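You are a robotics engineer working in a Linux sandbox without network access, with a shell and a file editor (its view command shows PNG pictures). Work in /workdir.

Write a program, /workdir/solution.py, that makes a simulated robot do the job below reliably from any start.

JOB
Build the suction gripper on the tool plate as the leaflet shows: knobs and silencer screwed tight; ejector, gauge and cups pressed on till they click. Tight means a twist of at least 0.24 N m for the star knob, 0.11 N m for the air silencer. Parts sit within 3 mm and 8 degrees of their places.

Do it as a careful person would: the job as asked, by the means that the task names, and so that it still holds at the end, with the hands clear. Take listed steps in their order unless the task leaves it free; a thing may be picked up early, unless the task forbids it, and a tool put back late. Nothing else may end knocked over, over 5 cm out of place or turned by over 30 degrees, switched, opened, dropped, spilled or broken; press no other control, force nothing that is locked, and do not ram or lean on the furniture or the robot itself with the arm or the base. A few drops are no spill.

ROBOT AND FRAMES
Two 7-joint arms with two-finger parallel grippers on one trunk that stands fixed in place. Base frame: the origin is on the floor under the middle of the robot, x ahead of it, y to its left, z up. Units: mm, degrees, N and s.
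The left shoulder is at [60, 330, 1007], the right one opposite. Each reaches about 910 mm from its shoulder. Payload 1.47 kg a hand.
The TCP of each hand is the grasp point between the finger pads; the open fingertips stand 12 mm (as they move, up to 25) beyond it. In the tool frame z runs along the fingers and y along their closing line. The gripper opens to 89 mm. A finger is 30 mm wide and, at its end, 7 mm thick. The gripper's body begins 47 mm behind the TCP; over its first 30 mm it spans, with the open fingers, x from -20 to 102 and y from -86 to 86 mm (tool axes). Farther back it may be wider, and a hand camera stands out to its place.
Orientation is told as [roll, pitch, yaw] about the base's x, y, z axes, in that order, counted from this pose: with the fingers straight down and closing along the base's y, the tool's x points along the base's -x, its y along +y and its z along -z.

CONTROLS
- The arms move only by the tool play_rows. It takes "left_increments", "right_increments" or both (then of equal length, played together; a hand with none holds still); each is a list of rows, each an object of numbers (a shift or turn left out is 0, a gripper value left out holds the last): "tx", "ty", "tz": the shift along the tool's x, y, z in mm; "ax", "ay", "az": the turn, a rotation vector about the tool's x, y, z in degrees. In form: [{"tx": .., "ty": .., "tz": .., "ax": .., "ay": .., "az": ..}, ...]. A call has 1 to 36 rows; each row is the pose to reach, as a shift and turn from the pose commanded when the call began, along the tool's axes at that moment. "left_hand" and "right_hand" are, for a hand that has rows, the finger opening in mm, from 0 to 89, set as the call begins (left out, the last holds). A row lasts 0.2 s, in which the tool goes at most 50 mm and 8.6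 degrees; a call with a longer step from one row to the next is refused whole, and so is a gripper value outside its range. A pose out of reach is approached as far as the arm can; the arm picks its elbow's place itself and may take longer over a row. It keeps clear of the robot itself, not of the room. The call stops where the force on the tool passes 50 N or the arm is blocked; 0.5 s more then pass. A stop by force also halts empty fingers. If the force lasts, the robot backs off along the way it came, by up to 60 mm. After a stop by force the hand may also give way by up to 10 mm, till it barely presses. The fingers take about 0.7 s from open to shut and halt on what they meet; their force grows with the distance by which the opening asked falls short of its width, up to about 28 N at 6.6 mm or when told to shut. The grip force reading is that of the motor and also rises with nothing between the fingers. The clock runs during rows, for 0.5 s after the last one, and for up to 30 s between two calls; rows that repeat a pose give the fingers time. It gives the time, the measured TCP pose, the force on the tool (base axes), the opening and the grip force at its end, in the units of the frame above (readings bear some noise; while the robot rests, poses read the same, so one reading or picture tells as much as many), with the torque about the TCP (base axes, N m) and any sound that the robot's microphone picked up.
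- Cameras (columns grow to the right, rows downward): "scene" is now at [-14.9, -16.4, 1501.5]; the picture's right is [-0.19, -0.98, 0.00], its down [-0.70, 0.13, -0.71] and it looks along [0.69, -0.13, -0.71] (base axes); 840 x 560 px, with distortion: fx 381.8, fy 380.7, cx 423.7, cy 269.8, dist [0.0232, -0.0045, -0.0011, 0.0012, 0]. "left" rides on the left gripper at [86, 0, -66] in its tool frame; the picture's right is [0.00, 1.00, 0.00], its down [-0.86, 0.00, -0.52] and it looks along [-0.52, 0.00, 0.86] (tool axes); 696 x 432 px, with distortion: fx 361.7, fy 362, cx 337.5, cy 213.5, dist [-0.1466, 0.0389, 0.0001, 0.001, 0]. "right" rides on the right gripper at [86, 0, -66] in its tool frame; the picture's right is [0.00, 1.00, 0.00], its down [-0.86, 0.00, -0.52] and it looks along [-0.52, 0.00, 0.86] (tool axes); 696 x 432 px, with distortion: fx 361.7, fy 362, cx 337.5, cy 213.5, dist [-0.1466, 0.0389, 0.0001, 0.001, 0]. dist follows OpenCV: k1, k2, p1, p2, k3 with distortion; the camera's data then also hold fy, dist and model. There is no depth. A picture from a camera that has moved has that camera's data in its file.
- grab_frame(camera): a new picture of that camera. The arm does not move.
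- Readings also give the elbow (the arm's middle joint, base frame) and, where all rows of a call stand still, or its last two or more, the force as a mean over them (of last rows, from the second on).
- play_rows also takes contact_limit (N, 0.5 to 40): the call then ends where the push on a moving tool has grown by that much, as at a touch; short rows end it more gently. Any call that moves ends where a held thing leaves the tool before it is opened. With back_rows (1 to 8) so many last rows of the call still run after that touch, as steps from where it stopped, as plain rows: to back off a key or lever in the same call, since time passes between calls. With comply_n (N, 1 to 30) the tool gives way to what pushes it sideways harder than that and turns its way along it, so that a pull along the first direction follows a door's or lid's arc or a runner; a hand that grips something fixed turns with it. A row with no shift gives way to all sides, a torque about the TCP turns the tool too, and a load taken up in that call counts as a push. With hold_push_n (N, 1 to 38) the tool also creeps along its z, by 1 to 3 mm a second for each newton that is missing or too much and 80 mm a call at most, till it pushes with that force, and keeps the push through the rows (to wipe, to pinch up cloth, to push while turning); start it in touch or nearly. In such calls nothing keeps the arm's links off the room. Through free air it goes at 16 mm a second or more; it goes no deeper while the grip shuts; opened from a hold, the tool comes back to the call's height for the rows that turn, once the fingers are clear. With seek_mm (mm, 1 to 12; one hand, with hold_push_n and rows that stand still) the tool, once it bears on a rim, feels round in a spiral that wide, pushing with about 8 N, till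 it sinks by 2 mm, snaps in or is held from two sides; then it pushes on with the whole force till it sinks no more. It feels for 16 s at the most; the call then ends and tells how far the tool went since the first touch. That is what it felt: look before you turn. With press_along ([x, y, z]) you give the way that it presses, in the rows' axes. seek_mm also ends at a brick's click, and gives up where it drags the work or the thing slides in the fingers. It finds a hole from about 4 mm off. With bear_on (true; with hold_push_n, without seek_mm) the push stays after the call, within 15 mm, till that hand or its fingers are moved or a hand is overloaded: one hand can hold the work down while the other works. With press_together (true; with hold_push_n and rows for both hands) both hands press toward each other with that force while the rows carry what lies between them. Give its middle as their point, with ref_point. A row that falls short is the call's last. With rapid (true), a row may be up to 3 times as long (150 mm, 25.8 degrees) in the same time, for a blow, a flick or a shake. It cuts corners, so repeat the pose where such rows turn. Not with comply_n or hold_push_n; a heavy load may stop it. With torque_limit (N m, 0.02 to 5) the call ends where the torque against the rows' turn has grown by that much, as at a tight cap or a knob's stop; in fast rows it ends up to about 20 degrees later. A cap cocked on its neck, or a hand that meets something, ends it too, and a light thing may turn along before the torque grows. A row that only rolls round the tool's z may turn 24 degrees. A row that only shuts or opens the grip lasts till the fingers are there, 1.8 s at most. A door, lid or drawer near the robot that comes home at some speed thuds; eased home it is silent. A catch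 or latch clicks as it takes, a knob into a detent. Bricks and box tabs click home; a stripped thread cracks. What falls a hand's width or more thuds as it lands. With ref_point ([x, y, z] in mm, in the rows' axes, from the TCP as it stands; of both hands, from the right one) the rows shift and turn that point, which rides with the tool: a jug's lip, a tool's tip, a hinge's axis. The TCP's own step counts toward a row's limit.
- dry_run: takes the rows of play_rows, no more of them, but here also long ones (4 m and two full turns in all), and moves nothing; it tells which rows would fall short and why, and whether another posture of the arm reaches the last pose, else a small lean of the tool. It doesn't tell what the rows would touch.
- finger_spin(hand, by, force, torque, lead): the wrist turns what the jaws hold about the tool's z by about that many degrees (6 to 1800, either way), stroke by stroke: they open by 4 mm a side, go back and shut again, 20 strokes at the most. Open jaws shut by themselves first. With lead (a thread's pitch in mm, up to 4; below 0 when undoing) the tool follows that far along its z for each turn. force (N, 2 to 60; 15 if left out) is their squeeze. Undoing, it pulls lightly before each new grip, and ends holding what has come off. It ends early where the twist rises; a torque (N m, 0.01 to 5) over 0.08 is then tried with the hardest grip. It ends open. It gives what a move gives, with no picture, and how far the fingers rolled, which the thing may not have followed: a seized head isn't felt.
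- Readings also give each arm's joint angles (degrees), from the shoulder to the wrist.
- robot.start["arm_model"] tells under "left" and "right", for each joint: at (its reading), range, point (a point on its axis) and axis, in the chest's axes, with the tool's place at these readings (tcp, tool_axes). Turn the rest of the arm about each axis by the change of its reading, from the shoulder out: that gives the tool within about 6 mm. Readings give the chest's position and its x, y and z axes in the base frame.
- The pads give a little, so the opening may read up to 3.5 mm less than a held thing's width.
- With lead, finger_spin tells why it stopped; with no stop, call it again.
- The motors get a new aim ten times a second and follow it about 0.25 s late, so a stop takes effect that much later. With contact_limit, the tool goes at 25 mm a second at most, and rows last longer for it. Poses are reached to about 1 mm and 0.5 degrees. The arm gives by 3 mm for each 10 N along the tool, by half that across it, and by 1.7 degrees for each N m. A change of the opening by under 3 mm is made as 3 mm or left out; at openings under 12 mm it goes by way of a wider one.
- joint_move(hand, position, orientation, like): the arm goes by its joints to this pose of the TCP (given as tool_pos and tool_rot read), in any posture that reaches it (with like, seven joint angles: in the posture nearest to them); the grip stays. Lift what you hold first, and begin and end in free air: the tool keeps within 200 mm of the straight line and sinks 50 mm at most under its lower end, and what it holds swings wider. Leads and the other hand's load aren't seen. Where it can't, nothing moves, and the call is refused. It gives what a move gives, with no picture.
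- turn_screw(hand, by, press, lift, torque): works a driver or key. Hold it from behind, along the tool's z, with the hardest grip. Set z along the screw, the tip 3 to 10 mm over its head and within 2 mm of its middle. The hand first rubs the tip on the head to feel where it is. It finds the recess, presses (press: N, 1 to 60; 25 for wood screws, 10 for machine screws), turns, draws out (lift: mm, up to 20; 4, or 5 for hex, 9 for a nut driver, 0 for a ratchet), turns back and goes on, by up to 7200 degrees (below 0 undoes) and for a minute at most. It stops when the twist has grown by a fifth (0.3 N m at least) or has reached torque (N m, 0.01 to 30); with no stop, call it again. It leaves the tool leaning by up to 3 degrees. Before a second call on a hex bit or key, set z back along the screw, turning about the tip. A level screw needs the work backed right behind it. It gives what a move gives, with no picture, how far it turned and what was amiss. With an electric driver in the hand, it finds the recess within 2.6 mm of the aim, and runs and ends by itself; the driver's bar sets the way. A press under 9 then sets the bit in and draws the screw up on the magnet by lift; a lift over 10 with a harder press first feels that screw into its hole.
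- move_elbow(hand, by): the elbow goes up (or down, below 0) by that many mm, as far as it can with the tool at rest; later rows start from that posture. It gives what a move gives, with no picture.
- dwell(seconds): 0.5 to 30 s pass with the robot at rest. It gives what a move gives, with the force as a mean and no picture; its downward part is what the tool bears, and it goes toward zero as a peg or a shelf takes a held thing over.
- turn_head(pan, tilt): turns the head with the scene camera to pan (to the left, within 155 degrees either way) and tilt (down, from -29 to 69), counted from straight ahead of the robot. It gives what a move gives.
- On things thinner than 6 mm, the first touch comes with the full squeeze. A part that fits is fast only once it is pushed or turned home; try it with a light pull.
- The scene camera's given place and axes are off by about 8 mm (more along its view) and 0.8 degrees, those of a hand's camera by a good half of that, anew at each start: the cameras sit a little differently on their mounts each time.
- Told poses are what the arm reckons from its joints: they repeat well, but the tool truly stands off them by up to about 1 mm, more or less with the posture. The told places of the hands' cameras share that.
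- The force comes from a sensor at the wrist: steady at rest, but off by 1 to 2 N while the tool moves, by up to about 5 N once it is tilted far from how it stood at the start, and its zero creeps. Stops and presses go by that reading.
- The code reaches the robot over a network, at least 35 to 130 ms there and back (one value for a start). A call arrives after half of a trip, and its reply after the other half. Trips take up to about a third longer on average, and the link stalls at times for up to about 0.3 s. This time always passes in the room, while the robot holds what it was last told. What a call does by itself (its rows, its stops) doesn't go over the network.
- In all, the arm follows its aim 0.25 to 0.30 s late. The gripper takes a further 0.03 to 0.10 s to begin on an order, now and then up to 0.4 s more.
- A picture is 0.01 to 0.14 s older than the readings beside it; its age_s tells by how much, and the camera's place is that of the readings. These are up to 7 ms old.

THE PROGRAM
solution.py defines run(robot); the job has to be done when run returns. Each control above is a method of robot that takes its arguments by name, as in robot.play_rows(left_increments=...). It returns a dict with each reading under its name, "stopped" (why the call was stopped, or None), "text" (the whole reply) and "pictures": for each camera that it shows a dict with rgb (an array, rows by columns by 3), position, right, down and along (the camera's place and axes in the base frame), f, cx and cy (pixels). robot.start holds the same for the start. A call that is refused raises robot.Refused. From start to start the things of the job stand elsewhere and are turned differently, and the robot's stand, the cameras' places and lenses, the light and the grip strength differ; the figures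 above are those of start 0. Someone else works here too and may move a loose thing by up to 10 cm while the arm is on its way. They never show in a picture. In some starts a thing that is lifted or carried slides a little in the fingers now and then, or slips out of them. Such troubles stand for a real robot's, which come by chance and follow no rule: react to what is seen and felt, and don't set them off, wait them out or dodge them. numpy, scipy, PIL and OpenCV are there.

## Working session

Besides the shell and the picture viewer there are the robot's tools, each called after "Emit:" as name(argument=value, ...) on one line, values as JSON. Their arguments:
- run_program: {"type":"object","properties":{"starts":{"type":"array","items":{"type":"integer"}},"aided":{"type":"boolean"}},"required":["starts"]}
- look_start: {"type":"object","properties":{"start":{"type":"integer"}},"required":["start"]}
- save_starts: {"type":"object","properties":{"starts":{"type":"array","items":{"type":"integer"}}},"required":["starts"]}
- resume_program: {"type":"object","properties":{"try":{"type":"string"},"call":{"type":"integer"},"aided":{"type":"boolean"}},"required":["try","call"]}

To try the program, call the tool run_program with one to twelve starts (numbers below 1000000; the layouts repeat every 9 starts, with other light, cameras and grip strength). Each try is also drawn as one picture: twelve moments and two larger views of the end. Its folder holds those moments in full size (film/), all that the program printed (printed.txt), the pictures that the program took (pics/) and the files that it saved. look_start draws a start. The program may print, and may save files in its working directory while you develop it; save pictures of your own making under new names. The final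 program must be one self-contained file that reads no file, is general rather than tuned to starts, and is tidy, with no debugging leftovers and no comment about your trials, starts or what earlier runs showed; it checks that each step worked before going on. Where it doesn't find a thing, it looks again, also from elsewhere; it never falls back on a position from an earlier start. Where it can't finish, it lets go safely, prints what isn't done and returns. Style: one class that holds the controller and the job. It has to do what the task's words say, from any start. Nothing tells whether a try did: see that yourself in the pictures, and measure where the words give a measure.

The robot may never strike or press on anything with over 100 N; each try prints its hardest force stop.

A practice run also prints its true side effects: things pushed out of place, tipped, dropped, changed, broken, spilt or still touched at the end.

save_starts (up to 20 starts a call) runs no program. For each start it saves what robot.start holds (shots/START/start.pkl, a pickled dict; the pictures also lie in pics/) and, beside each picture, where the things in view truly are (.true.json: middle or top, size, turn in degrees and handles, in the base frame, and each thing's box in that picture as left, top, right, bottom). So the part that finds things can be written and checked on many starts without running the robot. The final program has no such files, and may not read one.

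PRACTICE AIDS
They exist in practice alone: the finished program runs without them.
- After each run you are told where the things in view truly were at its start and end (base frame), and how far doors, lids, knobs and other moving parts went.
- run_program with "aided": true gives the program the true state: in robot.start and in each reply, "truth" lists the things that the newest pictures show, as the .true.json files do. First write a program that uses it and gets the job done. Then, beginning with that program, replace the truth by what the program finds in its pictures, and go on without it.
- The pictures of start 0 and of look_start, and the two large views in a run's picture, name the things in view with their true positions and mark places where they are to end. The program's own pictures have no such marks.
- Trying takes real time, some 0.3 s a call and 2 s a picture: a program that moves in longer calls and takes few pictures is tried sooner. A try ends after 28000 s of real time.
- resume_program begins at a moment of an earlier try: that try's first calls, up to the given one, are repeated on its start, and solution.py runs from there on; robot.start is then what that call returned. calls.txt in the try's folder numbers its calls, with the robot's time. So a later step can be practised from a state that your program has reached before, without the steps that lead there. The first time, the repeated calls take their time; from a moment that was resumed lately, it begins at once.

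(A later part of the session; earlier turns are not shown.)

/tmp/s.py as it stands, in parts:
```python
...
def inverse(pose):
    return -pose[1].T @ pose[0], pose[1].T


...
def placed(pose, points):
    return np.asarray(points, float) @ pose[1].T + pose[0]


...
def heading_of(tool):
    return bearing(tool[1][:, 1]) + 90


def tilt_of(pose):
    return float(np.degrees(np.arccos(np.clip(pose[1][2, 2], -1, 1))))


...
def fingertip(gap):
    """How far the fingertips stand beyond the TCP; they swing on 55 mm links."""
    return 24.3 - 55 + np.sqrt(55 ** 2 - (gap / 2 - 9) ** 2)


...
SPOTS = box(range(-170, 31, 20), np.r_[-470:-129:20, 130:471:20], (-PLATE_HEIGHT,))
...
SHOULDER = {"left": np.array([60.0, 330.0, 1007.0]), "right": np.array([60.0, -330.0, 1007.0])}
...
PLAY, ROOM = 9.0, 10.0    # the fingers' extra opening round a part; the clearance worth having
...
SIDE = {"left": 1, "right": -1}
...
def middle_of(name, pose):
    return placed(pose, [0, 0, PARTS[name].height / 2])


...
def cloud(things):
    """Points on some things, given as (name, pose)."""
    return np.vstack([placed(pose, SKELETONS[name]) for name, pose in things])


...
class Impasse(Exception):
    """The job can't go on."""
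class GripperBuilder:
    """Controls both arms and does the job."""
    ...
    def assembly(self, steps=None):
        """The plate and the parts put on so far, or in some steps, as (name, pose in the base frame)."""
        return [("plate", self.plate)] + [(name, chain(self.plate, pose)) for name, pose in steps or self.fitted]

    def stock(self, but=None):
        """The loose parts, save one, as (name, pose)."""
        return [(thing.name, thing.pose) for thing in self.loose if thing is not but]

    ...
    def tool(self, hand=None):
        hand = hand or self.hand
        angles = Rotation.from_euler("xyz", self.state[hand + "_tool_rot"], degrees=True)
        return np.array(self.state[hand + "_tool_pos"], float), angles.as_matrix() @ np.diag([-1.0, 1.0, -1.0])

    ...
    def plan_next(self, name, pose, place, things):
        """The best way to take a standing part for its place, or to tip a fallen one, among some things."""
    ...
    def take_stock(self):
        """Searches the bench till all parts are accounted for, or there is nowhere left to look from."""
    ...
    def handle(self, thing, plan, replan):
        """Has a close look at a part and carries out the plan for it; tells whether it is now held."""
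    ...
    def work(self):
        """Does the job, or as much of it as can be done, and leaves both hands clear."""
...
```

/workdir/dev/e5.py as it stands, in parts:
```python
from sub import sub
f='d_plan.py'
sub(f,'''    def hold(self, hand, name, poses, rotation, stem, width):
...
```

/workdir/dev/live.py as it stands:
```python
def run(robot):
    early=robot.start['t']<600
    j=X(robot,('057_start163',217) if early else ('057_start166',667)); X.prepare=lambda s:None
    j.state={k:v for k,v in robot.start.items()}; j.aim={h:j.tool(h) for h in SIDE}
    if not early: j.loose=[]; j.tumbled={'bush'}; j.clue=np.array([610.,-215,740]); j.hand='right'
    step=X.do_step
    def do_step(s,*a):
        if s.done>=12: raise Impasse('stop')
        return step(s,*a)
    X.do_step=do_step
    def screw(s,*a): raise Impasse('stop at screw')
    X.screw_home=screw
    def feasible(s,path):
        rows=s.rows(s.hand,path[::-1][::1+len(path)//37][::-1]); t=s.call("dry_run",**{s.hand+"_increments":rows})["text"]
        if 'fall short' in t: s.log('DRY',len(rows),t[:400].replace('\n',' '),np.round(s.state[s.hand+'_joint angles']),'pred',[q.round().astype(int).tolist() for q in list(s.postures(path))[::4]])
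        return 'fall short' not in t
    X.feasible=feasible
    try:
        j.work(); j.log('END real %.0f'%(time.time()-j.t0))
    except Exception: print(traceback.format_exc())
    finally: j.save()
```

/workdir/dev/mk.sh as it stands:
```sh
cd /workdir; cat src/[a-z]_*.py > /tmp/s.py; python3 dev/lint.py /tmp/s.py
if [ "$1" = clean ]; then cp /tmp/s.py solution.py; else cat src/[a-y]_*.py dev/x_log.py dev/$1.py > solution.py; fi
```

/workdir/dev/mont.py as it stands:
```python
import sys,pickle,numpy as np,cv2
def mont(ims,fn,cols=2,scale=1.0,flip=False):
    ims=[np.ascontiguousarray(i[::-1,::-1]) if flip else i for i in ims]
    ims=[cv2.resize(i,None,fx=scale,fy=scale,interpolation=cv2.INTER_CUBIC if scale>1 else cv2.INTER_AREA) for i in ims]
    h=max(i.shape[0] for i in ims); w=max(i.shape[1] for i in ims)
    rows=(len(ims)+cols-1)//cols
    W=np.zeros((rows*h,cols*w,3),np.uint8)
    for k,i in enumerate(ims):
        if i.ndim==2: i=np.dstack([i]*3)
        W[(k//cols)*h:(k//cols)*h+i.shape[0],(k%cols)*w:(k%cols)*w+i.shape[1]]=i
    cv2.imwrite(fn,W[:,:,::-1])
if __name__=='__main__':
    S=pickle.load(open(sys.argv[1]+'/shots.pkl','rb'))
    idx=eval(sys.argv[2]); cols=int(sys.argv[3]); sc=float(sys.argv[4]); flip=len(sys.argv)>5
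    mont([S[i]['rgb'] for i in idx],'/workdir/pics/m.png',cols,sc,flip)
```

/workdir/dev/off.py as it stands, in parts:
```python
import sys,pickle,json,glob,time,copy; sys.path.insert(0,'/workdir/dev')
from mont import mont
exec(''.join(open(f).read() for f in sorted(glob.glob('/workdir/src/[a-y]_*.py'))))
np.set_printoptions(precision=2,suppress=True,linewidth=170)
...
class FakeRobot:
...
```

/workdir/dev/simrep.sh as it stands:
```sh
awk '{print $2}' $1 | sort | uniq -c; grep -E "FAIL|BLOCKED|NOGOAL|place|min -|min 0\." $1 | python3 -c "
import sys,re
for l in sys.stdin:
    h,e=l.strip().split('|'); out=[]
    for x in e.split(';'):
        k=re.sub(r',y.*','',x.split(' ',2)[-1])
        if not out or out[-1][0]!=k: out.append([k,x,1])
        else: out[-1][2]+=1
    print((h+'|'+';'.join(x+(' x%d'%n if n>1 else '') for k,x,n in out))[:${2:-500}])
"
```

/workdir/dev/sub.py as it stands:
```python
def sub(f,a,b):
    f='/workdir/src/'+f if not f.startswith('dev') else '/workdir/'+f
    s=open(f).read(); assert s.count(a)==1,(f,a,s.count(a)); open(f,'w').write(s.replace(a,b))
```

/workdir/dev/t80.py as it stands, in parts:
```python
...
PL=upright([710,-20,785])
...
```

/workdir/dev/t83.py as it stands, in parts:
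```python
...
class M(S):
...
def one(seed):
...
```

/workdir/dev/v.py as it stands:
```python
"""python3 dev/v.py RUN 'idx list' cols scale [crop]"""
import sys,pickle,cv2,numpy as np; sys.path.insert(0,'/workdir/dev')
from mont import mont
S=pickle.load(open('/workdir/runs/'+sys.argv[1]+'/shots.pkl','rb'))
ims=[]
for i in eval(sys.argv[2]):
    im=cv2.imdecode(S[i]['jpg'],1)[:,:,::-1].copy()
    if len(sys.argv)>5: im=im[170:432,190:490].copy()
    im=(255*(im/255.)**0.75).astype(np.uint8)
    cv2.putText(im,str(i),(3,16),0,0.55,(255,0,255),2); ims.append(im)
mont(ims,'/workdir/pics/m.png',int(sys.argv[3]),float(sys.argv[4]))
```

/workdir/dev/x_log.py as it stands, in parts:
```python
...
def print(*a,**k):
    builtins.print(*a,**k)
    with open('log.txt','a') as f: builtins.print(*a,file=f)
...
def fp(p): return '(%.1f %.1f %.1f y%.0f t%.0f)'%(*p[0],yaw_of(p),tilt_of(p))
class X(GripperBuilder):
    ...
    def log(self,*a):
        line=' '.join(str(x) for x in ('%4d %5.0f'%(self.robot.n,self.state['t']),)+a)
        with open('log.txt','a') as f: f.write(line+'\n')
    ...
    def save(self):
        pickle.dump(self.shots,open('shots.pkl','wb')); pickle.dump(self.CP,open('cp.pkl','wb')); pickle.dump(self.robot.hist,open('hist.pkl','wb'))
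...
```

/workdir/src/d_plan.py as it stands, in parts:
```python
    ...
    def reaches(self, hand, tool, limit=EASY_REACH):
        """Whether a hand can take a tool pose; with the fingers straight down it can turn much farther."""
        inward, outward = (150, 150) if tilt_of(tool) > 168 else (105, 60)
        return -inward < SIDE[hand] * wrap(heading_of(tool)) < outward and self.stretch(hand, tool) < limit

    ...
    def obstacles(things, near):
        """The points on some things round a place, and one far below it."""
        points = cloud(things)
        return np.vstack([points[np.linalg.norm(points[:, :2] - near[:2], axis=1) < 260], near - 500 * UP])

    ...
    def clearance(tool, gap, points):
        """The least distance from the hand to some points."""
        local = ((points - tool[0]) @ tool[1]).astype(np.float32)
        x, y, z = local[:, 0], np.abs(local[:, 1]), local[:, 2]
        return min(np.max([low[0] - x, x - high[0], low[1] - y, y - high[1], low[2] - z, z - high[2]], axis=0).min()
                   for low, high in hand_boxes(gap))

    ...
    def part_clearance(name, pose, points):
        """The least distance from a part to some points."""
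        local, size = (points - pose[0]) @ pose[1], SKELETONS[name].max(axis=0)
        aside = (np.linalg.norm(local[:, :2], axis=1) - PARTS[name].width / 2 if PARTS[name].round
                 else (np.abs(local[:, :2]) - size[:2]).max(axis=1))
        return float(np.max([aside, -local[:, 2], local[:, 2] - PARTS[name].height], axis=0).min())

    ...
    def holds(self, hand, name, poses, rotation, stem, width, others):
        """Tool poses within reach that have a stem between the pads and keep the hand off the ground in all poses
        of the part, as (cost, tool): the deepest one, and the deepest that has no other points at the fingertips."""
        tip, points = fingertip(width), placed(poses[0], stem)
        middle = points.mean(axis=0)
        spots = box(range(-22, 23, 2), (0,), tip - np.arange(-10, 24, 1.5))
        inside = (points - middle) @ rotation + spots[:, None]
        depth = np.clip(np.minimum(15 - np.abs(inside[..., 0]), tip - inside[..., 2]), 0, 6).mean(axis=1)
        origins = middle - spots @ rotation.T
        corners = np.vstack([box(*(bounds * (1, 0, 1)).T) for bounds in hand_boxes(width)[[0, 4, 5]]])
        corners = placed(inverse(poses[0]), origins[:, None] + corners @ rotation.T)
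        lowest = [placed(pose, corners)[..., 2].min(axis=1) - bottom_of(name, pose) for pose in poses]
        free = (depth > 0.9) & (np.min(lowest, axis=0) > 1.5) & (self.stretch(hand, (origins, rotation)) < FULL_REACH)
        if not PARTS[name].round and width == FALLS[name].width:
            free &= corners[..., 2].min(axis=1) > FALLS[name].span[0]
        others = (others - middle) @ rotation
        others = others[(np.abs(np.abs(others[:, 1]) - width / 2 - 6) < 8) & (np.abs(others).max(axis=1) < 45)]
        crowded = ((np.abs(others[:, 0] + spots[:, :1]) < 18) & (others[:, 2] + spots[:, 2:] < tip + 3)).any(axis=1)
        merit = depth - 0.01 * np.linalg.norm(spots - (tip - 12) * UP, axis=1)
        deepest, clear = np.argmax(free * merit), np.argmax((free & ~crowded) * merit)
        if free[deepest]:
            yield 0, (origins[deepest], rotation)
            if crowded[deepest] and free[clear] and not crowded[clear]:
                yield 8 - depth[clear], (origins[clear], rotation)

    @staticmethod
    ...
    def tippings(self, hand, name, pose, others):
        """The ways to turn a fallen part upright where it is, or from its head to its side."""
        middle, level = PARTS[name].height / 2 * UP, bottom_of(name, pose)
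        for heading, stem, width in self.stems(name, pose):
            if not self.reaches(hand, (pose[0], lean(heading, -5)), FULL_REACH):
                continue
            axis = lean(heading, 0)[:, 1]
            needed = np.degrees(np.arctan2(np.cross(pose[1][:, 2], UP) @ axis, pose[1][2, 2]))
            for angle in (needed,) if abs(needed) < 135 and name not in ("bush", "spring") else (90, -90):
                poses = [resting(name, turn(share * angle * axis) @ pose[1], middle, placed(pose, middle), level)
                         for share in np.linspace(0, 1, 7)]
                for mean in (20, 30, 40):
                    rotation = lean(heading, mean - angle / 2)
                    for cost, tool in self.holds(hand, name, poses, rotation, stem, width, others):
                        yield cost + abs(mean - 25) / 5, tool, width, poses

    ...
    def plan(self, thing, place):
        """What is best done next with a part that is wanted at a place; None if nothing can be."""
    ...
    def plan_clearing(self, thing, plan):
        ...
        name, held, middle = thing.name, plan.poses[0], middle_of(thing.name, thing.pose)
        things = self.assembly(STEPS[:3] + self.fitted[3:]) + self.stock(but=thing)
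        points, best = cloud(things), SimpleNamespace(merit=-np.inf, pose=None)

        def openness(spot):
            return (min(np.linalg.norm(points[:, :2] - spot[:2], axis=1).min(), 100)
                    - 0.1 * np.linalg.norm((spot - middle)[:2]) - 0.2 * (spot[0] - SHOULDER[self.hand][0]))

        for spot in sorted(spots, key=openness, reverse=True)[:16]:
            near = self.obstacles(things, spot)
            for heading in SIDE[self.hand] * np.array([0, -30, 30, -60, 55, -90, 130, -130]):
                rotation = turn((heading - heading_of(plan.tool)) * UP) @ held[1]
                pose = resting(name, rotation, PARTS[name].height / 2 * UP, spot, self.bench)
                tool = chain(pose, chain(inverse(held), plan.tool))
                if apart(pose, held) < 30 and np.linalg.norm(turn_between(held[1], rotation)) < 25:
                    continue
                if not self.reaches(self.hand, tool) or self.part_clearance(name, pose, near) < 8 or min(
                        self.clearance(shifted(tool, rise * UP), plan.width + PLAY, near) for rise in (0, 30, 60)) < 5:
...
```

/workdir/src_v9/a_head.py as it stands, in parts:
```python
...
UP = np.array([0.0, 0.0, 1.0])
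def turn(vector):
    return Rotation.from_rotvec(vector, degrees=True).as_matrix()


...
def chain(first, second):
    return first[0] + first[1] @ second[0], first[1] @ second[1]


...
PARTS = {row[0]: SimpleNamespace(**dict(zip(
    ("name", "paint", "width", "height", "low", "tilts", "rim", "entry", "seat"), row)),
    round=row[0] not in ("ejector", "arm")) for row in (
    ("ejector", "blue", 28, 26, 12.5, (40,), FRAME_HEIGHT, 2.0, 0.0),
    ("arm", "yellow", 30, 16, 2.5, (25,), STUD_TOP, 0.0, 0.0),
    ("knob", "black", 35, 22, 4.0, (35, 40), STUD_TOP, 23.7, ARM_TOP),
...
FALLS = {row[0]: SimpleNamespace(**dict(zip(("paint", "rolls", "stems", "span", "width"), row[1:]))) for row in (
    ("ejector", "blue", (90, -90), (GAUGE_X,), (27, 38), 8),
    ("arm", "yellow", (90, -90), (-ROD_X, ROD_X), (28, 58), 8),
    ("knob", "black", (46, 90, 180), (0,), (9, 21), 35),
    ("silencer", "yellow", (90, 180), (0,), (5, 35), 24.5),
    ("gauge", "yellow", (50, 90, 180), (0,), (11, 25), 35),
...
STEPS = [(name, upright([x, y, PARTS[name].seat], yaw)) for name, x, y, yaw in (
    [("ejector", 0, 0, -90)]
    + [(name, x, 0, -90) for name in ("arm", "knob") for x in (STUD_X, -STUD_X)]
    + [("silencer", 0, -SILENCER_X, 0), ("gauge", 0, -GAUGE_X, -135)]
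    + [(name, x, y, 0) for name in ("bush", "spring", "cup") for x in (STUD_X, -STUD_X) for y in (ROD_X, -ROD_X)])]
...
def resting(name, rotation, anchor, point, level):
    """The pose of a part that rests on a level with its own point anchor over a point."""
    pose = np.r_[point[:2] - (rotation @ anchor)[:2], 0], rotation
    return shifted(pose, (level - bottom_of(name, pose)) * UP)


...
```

```bash
cd /workdir && for f in runs/0[2-5]*/log.txt; do awk -v f=$(basename $(dirname $f)) '/ TIP /{t=$0; fl=""; on=1} on&&/felt after.*of 45/{fl=$5" F"$10$11$12$13} on&&/grasp (True|False)/{sub(/^ *[0-9]+ +[0-9]+ +/,"",t); print f, t, "| felt", fl, "|", $4, $6; on=0}' $f; done | cut -c1-190; python3 - <<'E'
import pickle,numpy as np
H=pickle.load(open('/workdir/runs/059_start166/hist.pkl','rb'))
for n,k,kw,r in H:
    if n in(732,733,734,735,785,786,787): print(n,k,{a:b for a,b in kw.items() if 'incr' not in a},r['right_tool_pos'],r['right_tool_rot'],r['right_ft_force'],r['right_wrist_torque'],r['right_finger_gap'],r['stopped'],r['right_elbow'])
E
```

```text
028_start3 TIP knob (617.7 259.3 746.6 y24 t46) left hd -66 tilt -3 room 30.8  #54 | felt  | True 36.3
028_start5 TIP bush (549.0 -207.8 750.0 y87 t90) right hd -3 tilt 75 room 20.8  #94 | felt  | True 18.9
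028_start8 TIP spring (552.1 -303.4 748.0 y122 t90) right hd 32 tilt -15 room 10.0  #90 | felt  | True 16.3
029_start10 TIP knob (541.3 156.0 746.3 y2 t46) left hd -88 tilt -3 room 16.0  #53 | felt  | True 37.2
030_start21 TIP knob (511.3 -680.9 761.6 y-43 t180) right hd -30 tilt -25 room 94.3  #38 | felt  | False 44.0
030_start23 TIP cup (678.9 -338.7 749.9 y87 t62) right hd -3 tilt -11 room 61.6  #97 | felt  | True 37.1
030_start23 TIP cup (556.5 -178.8 749.9 y-60 t62) right hd 30 tilt 61 room 8.1  #107 | felt  | True 36.7
031_start31 TIP cup (541.3 -210.5 779.9 y0 t180) right hd -10 tilt -15 room 20.2  #108 | felt  | True 37.3
031_start31 TIP cup (521.4 -208.3 762.2 y80 t87) right hd -10 tilt -24 room 21.7  #111 | felt  | True 37.3
031_start33 TIP cup (540.8 -189.1 779.7 y0 t180) right hd -20 tilt -15 room 11.4  #104 | felt  | True 37.6
031_start33 TIP cup (520.6 -184.1 761.9 y69 t87) right hd -21 tilt -24 room 15.0  #107 | felt  | True 37.2
041_start87 TIP cup (540.8 -211.4 762.2 y-180 t87) right hd 90 tilt -24 room 13.7  #3 | felt  | True 37.3
042_start104 TIP cup (540.5 -291.7 761.4 y-180 t87) right hd 90 tilt -24 room 16.0  #110 | felt  | True 37.2
042_start98 TIP knob (554.0 139.8 758.5 y175 t90) left hd -95 tilt 75 room 10.7  #51 | felt 40.3 F-0.7-1.] | True 35.5
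048_start115 TIP cup (536.2 -348.4 778.8 y0 t180) right hd 0 tilt -15 room 142.8  #110 | felt  | True 37.7
048_start115 TIP cup (515.9 -345.2 761.1 y90 t87) right hd 0 tilt -24 room 138.5  #113 | felt  | True 37.2
048_start117 TIP cup (744.7 -248.0 749.6 y-80 t62) right hd 10 tilt 61 room 17.2  #94 | felt  | True 36.8
048_start118 TIP cup (558.2 -386.6 750.2 y-96 t62) right hd -6 tilt 51 room 361.8  #101 | felt  | True 36.8
050_start119 TIP cup (541.2 -229.4 762.6 y179 t87) right hd 89 tilt -14 room 9.9  #102 | felt  | True 37.2
050_start120 TIP spring (550.3 -196.9 747.4 y57 t90) right hd -33 tilt -15 room 37.4  #88 | felt  | False 25.8
050_start120 TIP spring (531.9 -180.3 747.4 y60 t90) right hd -30 tilt 65 room 26.8  #95 | felt  | True 17.1
050_start121 TIP cup (556.5 -329.0 749.2 y-90 t62) right hd 0 tilt 51 room 125.1  #106 | felt  | True 36.8
050_start129 TIP cup (600.3 -541.7 761.1 y47 t87) right hd -43 tilt -14 room 348.0  #101 | felt  | True 37.2
054_start138 TIP cup (510.3 -524.1 761.3 y171 t87) right hd 81 tilt -24 room 403.1  #100 | felt  | True 37.1
054_start140 TIP spring (527.9 -181.9 748.3 y-121 t90) right hd -31 tilt -15 room 32.7  #87 | felt  | True 16.8
054_start140 TIP cup (540.1 -252.0 762.1 y-179 t87) right hd 91 tilt -24 room 15.7  #136 | felt  | True 37.2
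055_start144 TIP cup (557.0 -502.5 748.1 y-110 t62) right hd -20 tilt 51 room 361.8  #120 | felt  | True 36.7
055_start149 TIP spring (533.0 -343.3 747.5 y-34 t90) right hd 56 tilt -15 room 20.3  #90 | felt  | True 16.5
059_start166 TIP bush (541.6 -445.2 749.7 y150 t90) right hd 60 tilt 75 room 24.1  #8 | felt 38.7 F-0.32.1] | False 27.9
059_start166 TIP bush (542.4 -445.5 749.7 y150 t90) right hd 60 tilt 75 room 24.1  #10 | felt 38.9 F0.0.5] | False 27.9
059_start166 TIP bush (535.9 -459.6 749.7 y149 t90) right hd 59 tilt 75 room 24.3  #12 | felt 38.5 F-0.11.9] | False 27.9
059_start166 TIP bush (538.7 -460.7 749.7 y149 t90) right hd 59 tilt 75 room 24.5  #14 | felt 38.9 F-0.10.3] | True 17.2
732 play_rows {} [526.0, -471.0, 810.6] [0.8, 75.0, -119.6] [-0.3, 0.0, 0.0] [0.05, -0.01, -0.08] 27.9 None [212.0, -491.9, 1205.0]
733 play_rows {'contact_limit': 6} [526.5, -471.0, 772.0] [0.8, 74.8, -119.7] [-0.6, -0.3, 2.1] [-0.2, 0.13, -0.09] 27.9 stopped in row 8 (right hand): the force on the tool changed by as much as was asked; the commanded pose now lies on the row's line, as far along as the tool got [225.1, -506.1, 1182.0]
734 play_rows {} [526.4, -471.1, 773.1] [0.8, 75.0, -119.6] [-0.4, 0.2, 0.1] [0.03, 0.0, -0.11] 27.9 None [225.1, -506.1, 1182.0]
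735 play_rows {'right_hand': 0.0} [528.7, -471.3, 779.2] [2.4, 75.5, -118.0] [0.8, -0.5, 10.7] [0.16, -0.08, -0.09] 0.0 None [222.9, -505.0, 1183.9]
785 play_rows {'contact_limit': 6} [531.4, -472.7, 771.8] [-1.2, 74.7, -122.2] [-0.2, -0.1, 0.3] [0.01, 0.0, -0.08] 27.5 stopped in row 8 (right hand): the force on the tool changed by as much as was asked; the commanded pose now lies on the row's line, as far along as the tool got [224.0, -507.0, 1181.1]
786 play_rows {} [531.6, -472.8, 773.1] [-1.2, 74.8, -122.2] [-0.3, -0.1, 0.4] [-0.01, 0.0, -0.09] 27.5 None [224.0, -507.0, 1181.1]
787 play_rows {'right_hand': 0.0} [531.6, -472.8, 773.2] [-1.2, 74.8, -122.2] [-0.1, 0.1, 0.3] [0.01, 0.01, -0.07] 17.2 None [224.0, -507.0, 1181.1]
```

```bash
cd /workdir && python3 dev/v.py 059_start166 "[8,9,10,11,14,15]" 3 0.7
```

```text
(no output)
```

View /workdir/pics/m.png

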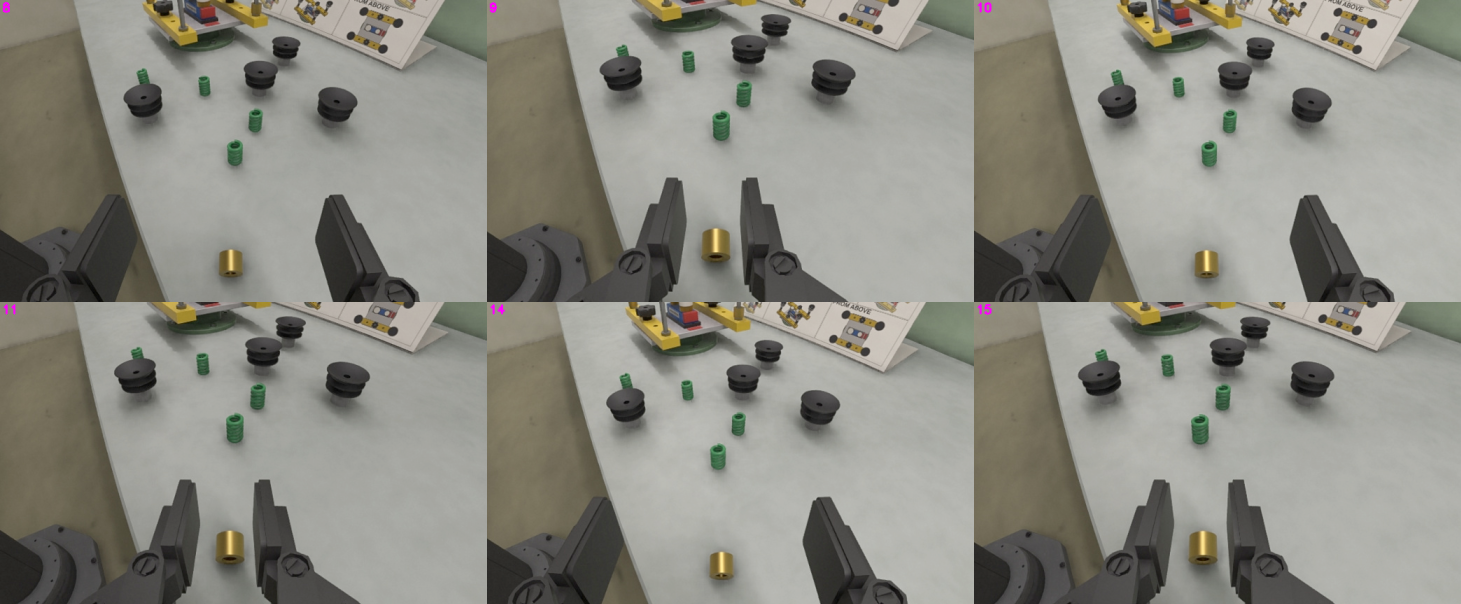

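```bash
cd /workdir/dev && PYTHONPATH=. python3 -c "
from sub import sub
sub('a_head.py','((-45, -60, -260), (105, 60, -77))','((-54, -60, -260), (105, 60, -77))')
" && cat > t97.py <<'E'
from t83 import *
def tips(_):
    s=M(FakeRobot()); s.plates={'left':PL,'right':PL}; out=[]
    for n in PARTS:
        side=-1 if n in('bush','spring','cup') else 1
        for roll in FALLS[n].rolls:
            res=[]
            for yaw in range(0,360,45):
                p=resting(n,turn(yaw*UP)@turn([roll,0,0]),PARTS[n].height/2*UP,np.array([560,side*330.,740]),740)
                pl=s.plan_next(n,p,chain(PL,dict(STEPS)[n]),s.assembly())
                res.append('-' if not pl else '%.0f'%np.degrees(np.arccos(-pl.tool[1][2,2])))
            out.append('%s %d %s'%(n,roll,' '.join(res)))
    return out
print('\n'.join(tips(0)))
E
export OMP_NUM_THREADS=1; (python3 t97.py > /tmp/new.txt &) ; sed 's#/workdir/src/#/workdir/src_v9/#' off.py > /tmp/off.py; mkdir -p /tmp/old && cp t80.py t83.py t97.py mont.py /tmp/off.py /tmp/old/ && sed -i "s#sys.path.insert(0,'/workdir/dev')#pass#" /tmp/old/off.py && (cd /tmp/old && python3 t97.py > /tmp/old.txt); sleep 3; paste /tmp/old.txt /tmp/new.txt | column -t -s$'\t'
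rm -f /tmp/reg.txt; time timeout 170 python3 t83.py 0 40 /tmp/reg.txt; sh simrep.sh /tmp/reg.txt 260
```

```text
      4 FAIL
     26 ok
6 FAIL step 10 no bush was found that could be picked up min 10.2 29s | 8 MOVED bush(555,-360) t90; 10 shift bush(561,-356,y-54) hd36 room 12.7 ->(628,-410); 10 shift bush(628,-410,y-90) hd0 room 22.3 ->(627,-406); 10 shift bush(627,-406,y-60) hd30 room 22.4 -
11 FAIL step 10 no bush was found that could be picked up min 7.1 30s | 9 MOVED bush(729,-365) t90; 10 shift bush(728,-357,y6) hd96 room 16.9 ->(548,-310); 10 shift bush(548,-310,y-90) hd0 room 51.6 ->(547,-306); 10 shift bush(547,-306,y-60) hd30 room 48.3 ->(
17 FAIL step 10 no bush was found that could be picked up min -2.0 13s | 10 MOVED bush(681,-123) t90; 10 shift cup(637,-202,y0) hd10 room 8.6 ->(540,-470); 10 shift cup(709,-305,y0) hd0 room 13.3 ->(580,-370); 10 shift cup(700,-204,y0) hd20 room 14.5 ->(740,-4
16 FAIL step 10 no bush was found that could be picked up min 6.7 28s | 10 MOVED bush(779,-352) t90; 10 shift bush(786,-349,y-71) hd69 room 6.7 ->(687,-434); 10 shift bush(687,-434,y-120) hd-30 room 22.4 ->(688,-430); 10 shift bush(688,-430,y-90) hd0 room 39.0bash: column: command not found

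real	2m50.010s
user	0m0.514s
sys	0m0.051s
```

```bash
paste /tmp/old.txt /tmp/new.txt | expand -t 48; grep "^17 " /tmp/reg.txt | cut -c1-900; pgrep -f t83 | wc -l
```

```text
ejector 90 15 15 15 15 75 75 75 75              ejector 90 25 25 25 25 - - - -
ejector -90 75 75 75 75 15 15 15 15             ejector -90 - - - - 25 25 25 25
arm 90 15 15 15 15 65 65 65 65                  arm 90 15 15 15 15 65 65 65 65
arm -90 65 65 65 65 15 15 15 15                 arm -90 65 65 65 65 15 15 15 15
knob 46 3 3 3 3 43 43 43 43                     knob 46 3 3 3 3 43 43 43 43
knob 90 25 25 25 25 75 75 65 75                 knob 90 15 15 25 15 75 75 65 75
knob 180 25 25 25 25 25 25 25 25                knob 180 25 25 25 25 25 25 25 25
silencer 90 25 25 25 25 65 65 65 65             silencer 90 15 15 25 15 65 65 65 65
silencer 180 25 25 25 25 25 25 25 25            silencer 180 25 25 25 25 25 25 25 25
gauge 50 5 5 5 5 45 45 45 45                    gauge 50 5 5 5 5 45 45 45 45
gauge 90 25 25 25 25 75 75 65 75                gauge 90 15 15 25 15 65 65 65 65
gauge 180 25 25 25 25 25 25 25 25               gauge 180 25 25 25 25 25 25 25 25
bush 90 75 75 75 75 75 75 75 75                 bush 90 - - - - - - - -
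spring 90 15 15 15 15 15 15 15 15               spring 90 65 65 65 65 65 65 65 65
cup 62 51 11 11 11 11 51 51 51                  cup 62 51 11 11 11 11 51 51 51
cup 87 64 24 24 24 24 64 64 64                  cup 87 74 24 24 24 24 74 64 74
cup 180 25 25 25 25 25 25 25 25                 cup 180 25 25 25 25 25 25 25 25
17 FAIL step 10 no bush was found that could be picked up min -2.0 13s | 10 MOVED bush(681,-123) t90; 10 shift cup(637,-202,y0) hd10 room 8.6 ->(540,-470); 10 shift cup(709,-305,y0) hd0 room 13.3 ->(580,-370); 10 shift cup(700,-204,y0) hd20 room 14.5 ->(740,-490); 10 shift bush(673,-122,y90) hd90 room 4.1 NOGOAL; 10 shift bush(673,-122,y90) hd90 room 4.1 NOGOAL; 10 shift bush(673,-122,y90) hd90 room 4.1 NOGOAL; 10 shift bush(673,-122,y90) hd70 room -2.0 BLOCKED; 10 shift bush(673,-122,y90) hd90 room 4.1 NOGOAL; 10 shift bush(673,-122,y90) hd70 room -2.0 BLOCKED; 10 shift bush(673,-122,y90) hd90 room 4.1 NOGOAL; 10 shift bush(673,-122,y90) hd70 room -2.0 BLOCKED; 10 shift bush(673,-122,y90) hd90 room 4.1 NOGOAL; 10 shift bush(673,-122,y90) hd70 room -2.0 BLOCKED
0
```

```bash
cd /workdir/dev && PYTHONPATH=. python3 - <<'E'
from sub import sub
sub('d_plan.py','''            for angle in (needed,) if abs(needed) < 135 and name not in ("bush", "spring") else (90, -90):
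''','''            angles = {"bush": (70, -70), "spring": (90, -90)}    # either end will do, and a bush settles by itself
            for angle in angles.get(name, (needed,) if abs(needed) < 135 else (90, -90)):
''')
E
cat > t98.py <<'E'
from t83 import *
s=M(FakeRobot()); s.plates={'left':PL,'right':PL}
for n in('bush','spring'):
  for yaw in (0,60,90,150):
    p=resting(n,turn(yaw*UP)@turn([90,0,0]),PARTS[n].height/2*UP,np.array([560,-330.,740]),740)
    pl=s.plan_next(n,p,chain(PL,dict(STEPS)[n]),s.assembly())
    if pl:
        c=placed(inverse(pl.tool),middle_of(n,p)); end=chain(pl.poses[-1],chain(inverse(pl.poses[0]),pl.tool))
        print(n,yaw,'tilt %.0f -> %.0f'%(np.degrees(np.arccos(-pl.tool[1][2,2])),np.degrees(np.arccos(-end[1][2,2]))),'x %.1f d %.1f'%(c[0],fingertip(pl.width)-c[2]),tilt_of(pl.poses[-1]))
    else: print(n,yaw,None)
E
export OMP_NUM_THREADS=1; python3 t98.py; sed -i 's/if thing.name in(.bush.,.spring.) and plumb(p) else p/if thing.name in("bush","spring") and abs(p[1][2,2])>0.9 else p/' t83.py; rm -f /tmp/reg.txt; python3 - <<'E'
import sys; sys.argv=['x','0','0','/tmp/reg.txt']
import t83
from multiprocessing import Pool
with Pool(2) as P: P.map(t83.one,[6,11,16,17],1)
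E
cut -c1-700 /tmp/reg.txt
```

```text
bush 0 tilt 15 -> 55 x -6.0 d 2.0 159.99999999999997
bush 60 tilt 15 -> 55 x -6.0 d 2.0 19.999999999999993
bush 90 tilt 15 -> 55 x -6.0 d 2.0 19.999999999999993
bush 150 tilt 15 -> 55 x -6.0 d 2.0 19.999999999999954
spring 0 tilt 65 -> 25 x -8.0 d -1.0 0.0
spring 60 tilt 65 -> 25 x -8.0 d -1.0 180.0
spring 90 tilt 65 -> 25 x -8.0 d -1.0 180.0
spring 150 tilt 65 -> 25 x -8.0 d -1.0 180.0
6 ok min 3.2 3s | 8 MOVED bush(555,-360) t90; 10 tip room 3.2
11 ok min 7.1 3s | 9 MOVED bush(729,-365) t90; 10 shift bush(728,-357,y6) hd96 room 16.9 ->(548,-310); 10 tip room 24.4
16 ok min 1.8 13s | 10 MOVED bush(779,-352) t90; 10 shift bush(786,-349,y-71) hd69 room 6.7 ->(704,-497); 10 tip room 9.8; 14 take spring(643,-146,y0) hd70 room 1.8
17 FAIL step 10 no bush was found that could be picked up min -2.0 14s | 10 MOVED bush(681,-123) t90; 10 shift cup(637,-202,y0) hd10 room 8.6 ->(540,-470); 10 shift cup(709,-305,y0) hd0 room 13.3 ->(580,-370); 10 shift cup(700,-204,y0) hd20 room 14.5 ->(740,-490); 10 shift bush(673,-122,y90) hd90 room 4.1 NOGOAL; 10 shift bush(673,-122,y90) hd90 room 4.1 NOGOAL; 10 shift bush(673,-122,y90) hd90 room 4.1 NOGOAL; 10 shift bush(673,-122,y90) hd70 room -2.0 BLOCKED; 10 shift bush(673,-122,y90) hd90 room 4.1 NOGOAL; 10 shift bush(673,-122,y90) hd70 room -2.0 BLOCKED; 10 shift bush(673,-122,y90) hd90 room 4.1 NOGOAL; 10 shift bush(673,-122,y90) hd70 room -2.0 BLOCKED; 10 shift bush(673,-122,y90) h
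```

```bash
cd /workdir/dev && PYTHONPATH=. python3 - <<'E'
from sub import sub
sub('d_plan.py','''            yield 0, (origins[deepest], rotation)
''','''            yield (6 - depth[deepest]) / 2, (origins[deepest], rotation)
''')
sub('d_plan.py','''                yield 8 - depth[clear], (origins[clear], rotation)
''','''                yield (6 - depth[clear]) / 2 + 2, (origins[clear], rotation)
''')
E
export OMP_NUM_THREADS=1; python3 t98.py; python3 t97.py > /tmp/new.txt; paste /tmp/old.txt /tmp/new.txt | expand -t 48
cat > t99.py <<'E'
import sys; sys.argv=['x','0','0','/tmp/reg.txt']
import t83; from t83 import *
old=GripperBuilder.plan_clearing
def pc(self,thing,plan):
    r=old(self,thing,plan)
    if r is None:
        spots=placed(self.plate, SPOTS[self.bare & (SIDE[self.hand] * SPOTS[:, 1] > 0)]); print('spots',len(spots),'tool',plan.tool[0],heading_of(plan.tool),180-tilt_of(plan.tool),plan.width)
        name, held, middle = thing.name, plan.poses[0], middle_of(thing.name, thing.pose)
        things = self.assembly(STEPS[:3] + self.fitted[3:]) + self.stock(but=thing); points=cloud(things)
        def openness(spot):
            return (min(np.linalg.norm(points[:, :2] - spot[:2], axis=1).min(), 100)
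                    - 0.1 * np.linalg.norm((spot - middle)[:2]) - 0.2 * (spot[0] - SHOULDER[self.hand][0]))
        for spot in sorted(spots,key=openness,reverse=True)[:16:3]:
            near=self.obstacles(things,spot); row=[]
            for heading in SIDE[self.hand] * np.array([0, -30, 30, -60, 55, -90, 130, -130]):
                rotation = turn((heading - heading_of(plan.tool)) * UP) @ held[1]
                pose = resting(name, rotation, PARTS[name].height / 2 * UP, spot, self.bench)
                tool = chain(pose, chain(inverse(held), plan.tool))
                row.append('%d/%.0f/%.0f'%(self.reaches(self.hand,tool),self.part_clearance(name,pose,near),self.clearance(tool,plan.width+PLAY,near)))
            print(spot,*row)
        sys.exit()
    return r
GripperBuilder.plan_clearing=pc
t83.one(17)
E
python3 t99.py; tail -1 /tmp/reg.txt | cut -c1-500
```

```text
bush 0 tilt 5 -> 65 x -8.0 d 5.0 159.99999999999997
bush 60 tilt 5 -> 65 x -8.0 d 5.0 19.999999999999993
bush 90 tilt 5 -> 65 x -8.0 d 5.0 19.999999999999993
bush 150 tilt 5 -> 65 x -8.0 d 5.0 19.999999999999954
spring 0 tilt 65 -> 25 x -8.0 d -1.0 0.0
spring 60 tilt 65 -> 25 x -8.0 d -1.0 180.0
spring 90 tilt 65 -> 25 x -8.0 d -1.0 180.0
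spring 150 tilt 65 -> 25 x -8.0 d -1.0 180.0
ejector 90 15 15 15 15 75 75 75 75              ejector 90 25 25 25 25 - - - -
ejector -90 75 75 75 75 15 15 15 15             ejector -90 - - - - 25 25 25 25
arm 90 15 15 15 15 65 65 65 65                  arm 90 25 25 25 25 65 65 65 65
arm -90 65 65 65 65 15 15 15 15                 arm -90 65 65 65 65 25 25 25 25
knob 46 3 3 3 3 43 43 43 43                     knob 46 3 3 3 3 43 43 53 43
knob 90 25 25 25 25 75 75 65 75                 knob 90 25 25 25 25 65 65 65 65
knob 180 25 25 25 25 25 25 25 25                knob 180 65 65 65 65 65 65 65 65
silencer 90 25 25 25 25 65 65 65 65             silencer 90 15 15 15 15 65 65 65 65
silencer 180 25 25 25 25 25 25 25 25            silencer 180 65 65 65 65 65 65 65 65
gauge 50 5 5 5 5 45 45 45 45                    gauge 50 5 5 5 5 45 45 45 45
gauge 90 25 25 25 25 75 75 65 75                gauge 90 25 25 25 25 65 65 65 65
gauge 180 25 25 25 25 25 25 25 25               gauge 180 65 65 65 65 65 65 65 65
bush 90 75 75 75 75 75 75 75 75                 bush 90 5 5 5 5 5 5 5 5
spring 90 15 15 15 15 15 15 15 15               spring 90 65 65 65 65 65 65 65 65
cup 62 51 11 11 11 11 51 51 51                  cup 62 51 11 11 11 11 51 51 51
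cup 87 64 24 24 24 24 64 64 64                  cup 87 64 24 24 24 24 64 64 64
cup 180 25 25 25 25 25 25 25 25                 cup 180 65 65 65 65 65 65 65 65
spots 159 tool [ 680.76 -138.65  766.01] 89.72333823518412 70.0 16.0
[ 660. -230.  740.] 1/82/-29 1/67/-12 1/65/-29 1/64/-25 1/72/-22 1/83/-18 0/64/-50 0/74/2
[ 720. -230.  740.] 1/87/-19 1/84/-14 1/97/-25 1/96/-18 1/83/-59 1/92/-16 0/96/-45 0/88/46
[ 700. -250.  740.] 1/80/-20 1/58/-23 1/83/-23 1/82/-23 1/65/-46 1/78/-5 0/76/-45 0/70/23
[ 700. -210.  740.] 1/67/-26 1/79/-10 1/75/-21 1/68/-15 1/83/-46 1/73/-14 0/75/-57 0/82/44
[ 640. -210.  740.] 1/62/-29 1/50/-10 1/52/-25 1/58/-23 1/49/-15 1/63/-20 0/52/-37 0/51/-2
[ 720. -210.  740.] 1/67/-19 1/75/-8 1/79/-35 1/85/-12 1/72/-51 1/73/-13 0/82/-46 0/75/47
17 FAIL step 10 no bush was found that could be picked up min -2.0 14s | 10 MOVED bush(681,-123) t90; 10 shift cup(637,-202,y0) hd10 room 8.6 ->(540,-470); 10 shift cup(709,-305,y0) hd0 room 13.3 ->(580,-370); 10 shift cup(700,-204,y0) hd20 room 14.5 ->(740,-490); 10 shift bush(673,-122,y90) hd90 room 4.1 NOGOAL; 10 shift bush(673,-122,y90) hd90 room 4.1 NOGOAL; 10 shift bush(673,-122,y90) hd90 room 4.1 NOGOAL; 10 shift bush(673,-122,y90) hd70 room -2.0 BLOCKED; 10 shift bush(673,-122,y90) hd90 
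```

```bash
cd /workdir/dev && PYTHONPATH=. python3 - <<'E'
from sub import sub
sub('d_plan.py','''            yield (6 - depth[deepest]) / 2, (origins[deepest], rotation)
''','''            yield max(2.5 - depth[deepest], 0), (origins[deepest], rotation)
''')
sub('d_plan.py','''                yield (6 - depth[clear]) / 2 + 2, (origins[clear], rotation)
''','''                yield 8 - depth[clear], (origins[clear], rotation)
''')
sub('d_plan.py','''        for spot in sorted(spots, key=openness, reverse=True)[:16]:
''','''        for rank, spot in enumerate(sorted(spots, key=openness, reverse=True)):
            if rank >= 16 and best.pose:
                break
''')
E
export OMP_NUM_THREADS=1; python3 t98.py; python3 t97.py > /tmp/new.txt; paste /tmp/old.txt /tmp/new.txt | expand -t 48; python3 t99.py; tail -1 /tmp/reg.txt | cut -c1-600
```

```text
bush 0 tilt 5 -> 65 x -8.0 d 5.0 159.99999999999997
bush 60 tilt 5 -> 65 x -8.0 d 5.0 19.999999999999993
bush 90 tilt 5 -> 65 x -8.0 d 5.0 19.999999999999993
bush 150 tilt 5 -> 65 x -8.0 d 5.0 19.999999999999954
spring 0 tilt 65 -> 25 x -8.0 d -1.0 0.0
spring 60 tilt 65 -> 25 x -8.0 d -1.0 180.0
spring 90 tilt 65 -> 25 x -8.0 d -1.0 180.0
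spring 150 tilt 65 -> 25 x -8.0 d -1.0 180.0
ejector 90 15 15 15 15 75 75 75 75              ejector 90 25 25 25 25 - - - -
ejector -90 75 75 75 75 15 15 15 15             ejector -90 - - - - 25 25 25 25
arm 90 15 15 15 15 65 65 65 65                  arm 90 15 15 15 15 65 65 65 65
arm -90 65 65 65 65 15 15 15 15                 arm -90 65 65 65 65 15 15 15 15
knob 46 3 3 3 3 43 43 43 43                     knob 46 3 3 3 3 43 43 43 43
knob 90 25 25 25 25 75 75 65 75                 knob 90 25 25 25 25 65 65 65 65
knob 180 25 25 25 25 25 25 25 25                knob 180 65 65 65 65 65 65 65 65
silencer 90 25 25 25 25 65 65 65 65             silencer 90 15 15 25 15 65 65 65 65
silencer 180 25 25 25 25 25 25 25 25            silencer 180 25 25 25 25 25 25 25 25
gauge 50 5 5 5 5 45 45 45 45                    gauge 50 5 5 5 5 45 45 45 45
gauge 90 25 25 25 25 75 75 65 75                gauge 90 15 15 25 15 65 65 65 65
gauge 180 25 25 25 25 25 25 25 25               gauge 180 65 65 65 65 65 65 65 65
bush 90 75 75 75 75 75 75 75 75                 bush 90 5 5 5 5 5 5 5 5
spring 90 15 15 15 15 15 15 15 15               spring 90 65 65 65 65 65 65 65 65
cup 62 51 11 11 11 11 51 51 51                  cup 62 51 11 11 11 11 51 51 51
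cup 87 64 24 24 24 24 64 64 64                  cup 87 74 24 24 24 24 74 64 74
cup 180 25 25 25 25 25 25 25 25                 cup 180 25 25 25 25 25 25 25 25
17 ok min 4.1 13s | 10 MOVED bush(681,-123) t90; 10 shift cup(637,-202,y0) hd10 room 8.6 ->(540,-470); 10 shift cup(709,-305,y0) hd0 room 13.3 ->(580,-370); 10 shift cup(700,-204,y0) hd20 room 14.5 ->(740,-490); 10 shift bush(673,-122,y90) hd90 room 4.1 ->(587,-145); 10 shift bush(587,-145,y-55) hd-55 room 7.7 ->(684,-243); 10 tip room 4.1
```

```bash
cd /workdir && sed -i 's/s.done>=12/s.done>=11/' dev/live.py && sh dev/mk.sh live && cd dev && rm -f /tmp/reg.txt && (OMP_NUM_THREADS=1 nohup timeout 1200 python3 t83.py 0 140 /tmp/reg.txt >/tmp/reg.err 2>&1 &)
```

```text
unused globals ['PIN_TOP', '_', 'lobe', 'skeleton']
```

Emit:
resume_program(try="056_start166", call=696)

```text
start 166: the program ran to its end; ended at 1405 s after 80 calls; force stops 0; side effects: none; picture: runs/060_start166/film.png
truly, at the start (base frame, mm): cup arm middle [732.0, 144.0, 778.0], turned -4.0 degrees; guide bush middle [625.0, -95.0, 748.0], turned 120.0 degrees; coil spring middle [621.0, -211.0, 753.0], turned 121.0 degrees; guide bush middle [593.0, -146.0, 748.0], turned 100.0 degrees; coil spring middle [555.0, -143.0, 753.0], turned 67.0 degrees; cup arm middle [828.0, 246.0, 778.0], turned 5.0 degrees; guide bush middle [512.0, -328.0, 748.0], turned 95.0 degrees; coil spring middle [648.0, -319.0, 753.0], turned 74.0 degrees; guide bush middle [597.0, -286.0, 748.0], turned 106.0 degrees; coil spring middle [599.0, -353.0, 753.0], turned 64.0 degrees; star knob middle [594.0, 269.0, 751.0], turned 121.0 degrees; suction cup middle [698.0, -154.0, 760.0], turned 94.0 degrees; suction cup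 middle [697.0, -255.0, 760.0], turned 80.0 degrees; star knob middle [521.0, 332.0, 751.0], turned 87.0 degrees; suction cup middle [786.0, -200.0, 760.0], turned 91.0 degrees; suction cup middle [740.0, -359.0, 760.0], turned 77.0 degrees
truly, at the end (base frame, mm): cup arm middle [780.0, -20.0, 823.0], turned -90.0 degrees; guide bush middle [780.0, -117.0, 814.0], turned 100.0 degrees; coil spring middle [627.0, -216.0, 753.0], turned 130.0 degrees; guide bush middle [640.0, -117.0, 814.0], turned 135.0 degrees; coil spring middle [555.0, -143.0, 753.0], turned 67.0 degrees; cup arm middle [640.0, -20.0, 823.0], turned -90.0 degrees; guide bush middle [781.0, 77.0, 814.0], turned 125.0 degrees; coil spring middle [648.0, -319.0, 753.0], turned 74.0 degrees; guide bush middle [640.0, 77.0, 814.0], turned 166.0 degrees; coil spring middle [599.0, -353.0, 753.0], turned 64.0 degrees; star knob middle [780.0, -20.0, 812.0], turned 104.0 degrees; suction cup middle [538.0, -230.0, 760.0], turned 74.0 degrees; suction cup middle [697.0, -255.0, 760.0], turned 80.0 degrees; star knob middle [640.0, -20.0, 812.0], turned 46.0 degrees; suction cup middle [786.0, -200.0, 760.0], turned 91.0 degrees; suction cup middle [740.0, -359.0, 760.0], turned 77.0 degrees
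Stopped: stop. Not put on: 4 x spring, 4 x cup
```

```bash
cd /workdir && cut -c1-200 runs/060_start166/log.txt | grep -v route; sh dev/simrep.sh /tmp/reg.txt 300; cat /tmp/reg.err
```

```text
 667  1292 == cp 10 real 0 cpu 1
 667  1292 STEP 10 bush [-70. -97.  21.]
 670  1294   notice #0 0.3s +cup[ 537 -230] +cup[ 697 -256] +cup[ 739 -360] +bush[ 608 -214]t90 +spring[ 598 -354] +spring[ 555 -143] +spring[ 647 -320] missing {'spring': 1, 'cup': 1}
 673  1298   notice #1 0.6s +cup[ 786 -201] +spring[ 622 -213]t90 missing {}
 676  1302   notice #2 0.2s +spring[ 627 -217] -spring[ 622 -213]t90 missing {}
 676  1302   SHIFT bush (611.9 -206.5 749.7 y156 t90) right hd -24 tilt -0 room 4.2  #2
 686  1315    grasp True gap 16.0
 686  1315    set down (541.7 -443.2 749.7 y150 t90)
 690  1323      felt after 21.9 of 32.0 F [-0.3  0.2  1.2]
 691  1324      felt after 1.2 of 10.0 F [-0.3  0.2  1.1]
 697  1336   notice #4 0.2s +bush[ 537 -451]t90 missing {}
 700  1341   TIP bush (533.5 -457.8 749.7 y-31 t90) right hd 59 tilt -5 room 40.6  #5
 710  1352    grasp True gap 18.5
 712  1357      felt after 2.3 of 20.0 F [-0.4 -0.3  1.2]
 713  1358      felt after 1.7 of 10.0 F [-0.5 -0.3  1.1]
 719  1367   notice #7 0.2s +bush[ 536 -451] missing {}
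 722  1369   pick bush (536.9 -451.4 740.2 y0 t0) right hd -10 tilt 40 room 56.2  #8
 732  1380    load #10 [-0.3  0.2 -0. ] bias 0.0 sup 0.79/70 gap 18.9 
 735  1386    load #11 [0.2 0.1 0. ] bias 0.0 sup 0.87/71 gap 18.9 
 735  1386    measure #11 [0.4 0.1 0. ] -0.1  hd 20
 741  1397      lower [ 0.7 -0.4 -0. ] F [-1.2 -0.7  3.9] gap 18.9
Stopped: stop. Not put on: 4 x spring, 4 x cup
 747  1405 END real 96
     36 ok
```

```bash
cd /workdir && cat > dev/lay.py <<'E'
def run(robot):
    j=X(robot,('057_start166',667)); X.prepare=lambda s:None
    j.state={k:v for k,v in robot.start.items()}; j.aim={h:j.tool(h) for h in SIDE}
    j.loose=[]; j.tumbled={'bush','spring'}; j.clue=np.array([610.,-215,740]); j.hand='right'
    step=X.do_step
    def lay(s,t):
        best=None
        for yaw in range(0,360,30):
            L=resting(t.name,turn(yaw*UP)@turn([90,0,0]),PARTS[t.name].height/2*UP,t.pose[0],s.bench)
            p=s.plan_next(t.name,L,s.plate,s.assembly()+s.stock(but=t))
            if p and p.room>4 and (best is None or p.merit>best.merit): best=p
        if not best: s.log('cannot lay',t.name); return
        best.tool=chain(best.poses[-1],chain(inverse(best.poses[0]),best.tool)); best.poses=best.poses[::-1]; best.way=UP
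        s.handle(t,best,lambda:best); s.take_stock()
    def do_step(s,*a):
        if s.done==11:
            for t in [t for t in s.loose if t.name=='spring']: lay(s,t)
            s.log('LAID',[(n,fp(p)) for n,p in s.stock() if n=='spring'])
        if s.done>=15: raise Impasse('stop')
        return step(s,*a)
    X.do_step=do_step
    try:
        j.work(); j.log('END real %.0f'%(time.time()-j.t0))
    except Exception: print(traceback.format_exc())
    finally: j.save()
E
sh dev/mk.sh lay
```

```text
unused globals ['PIN_TOP', '_', 'lobe', 'skeleton']
```

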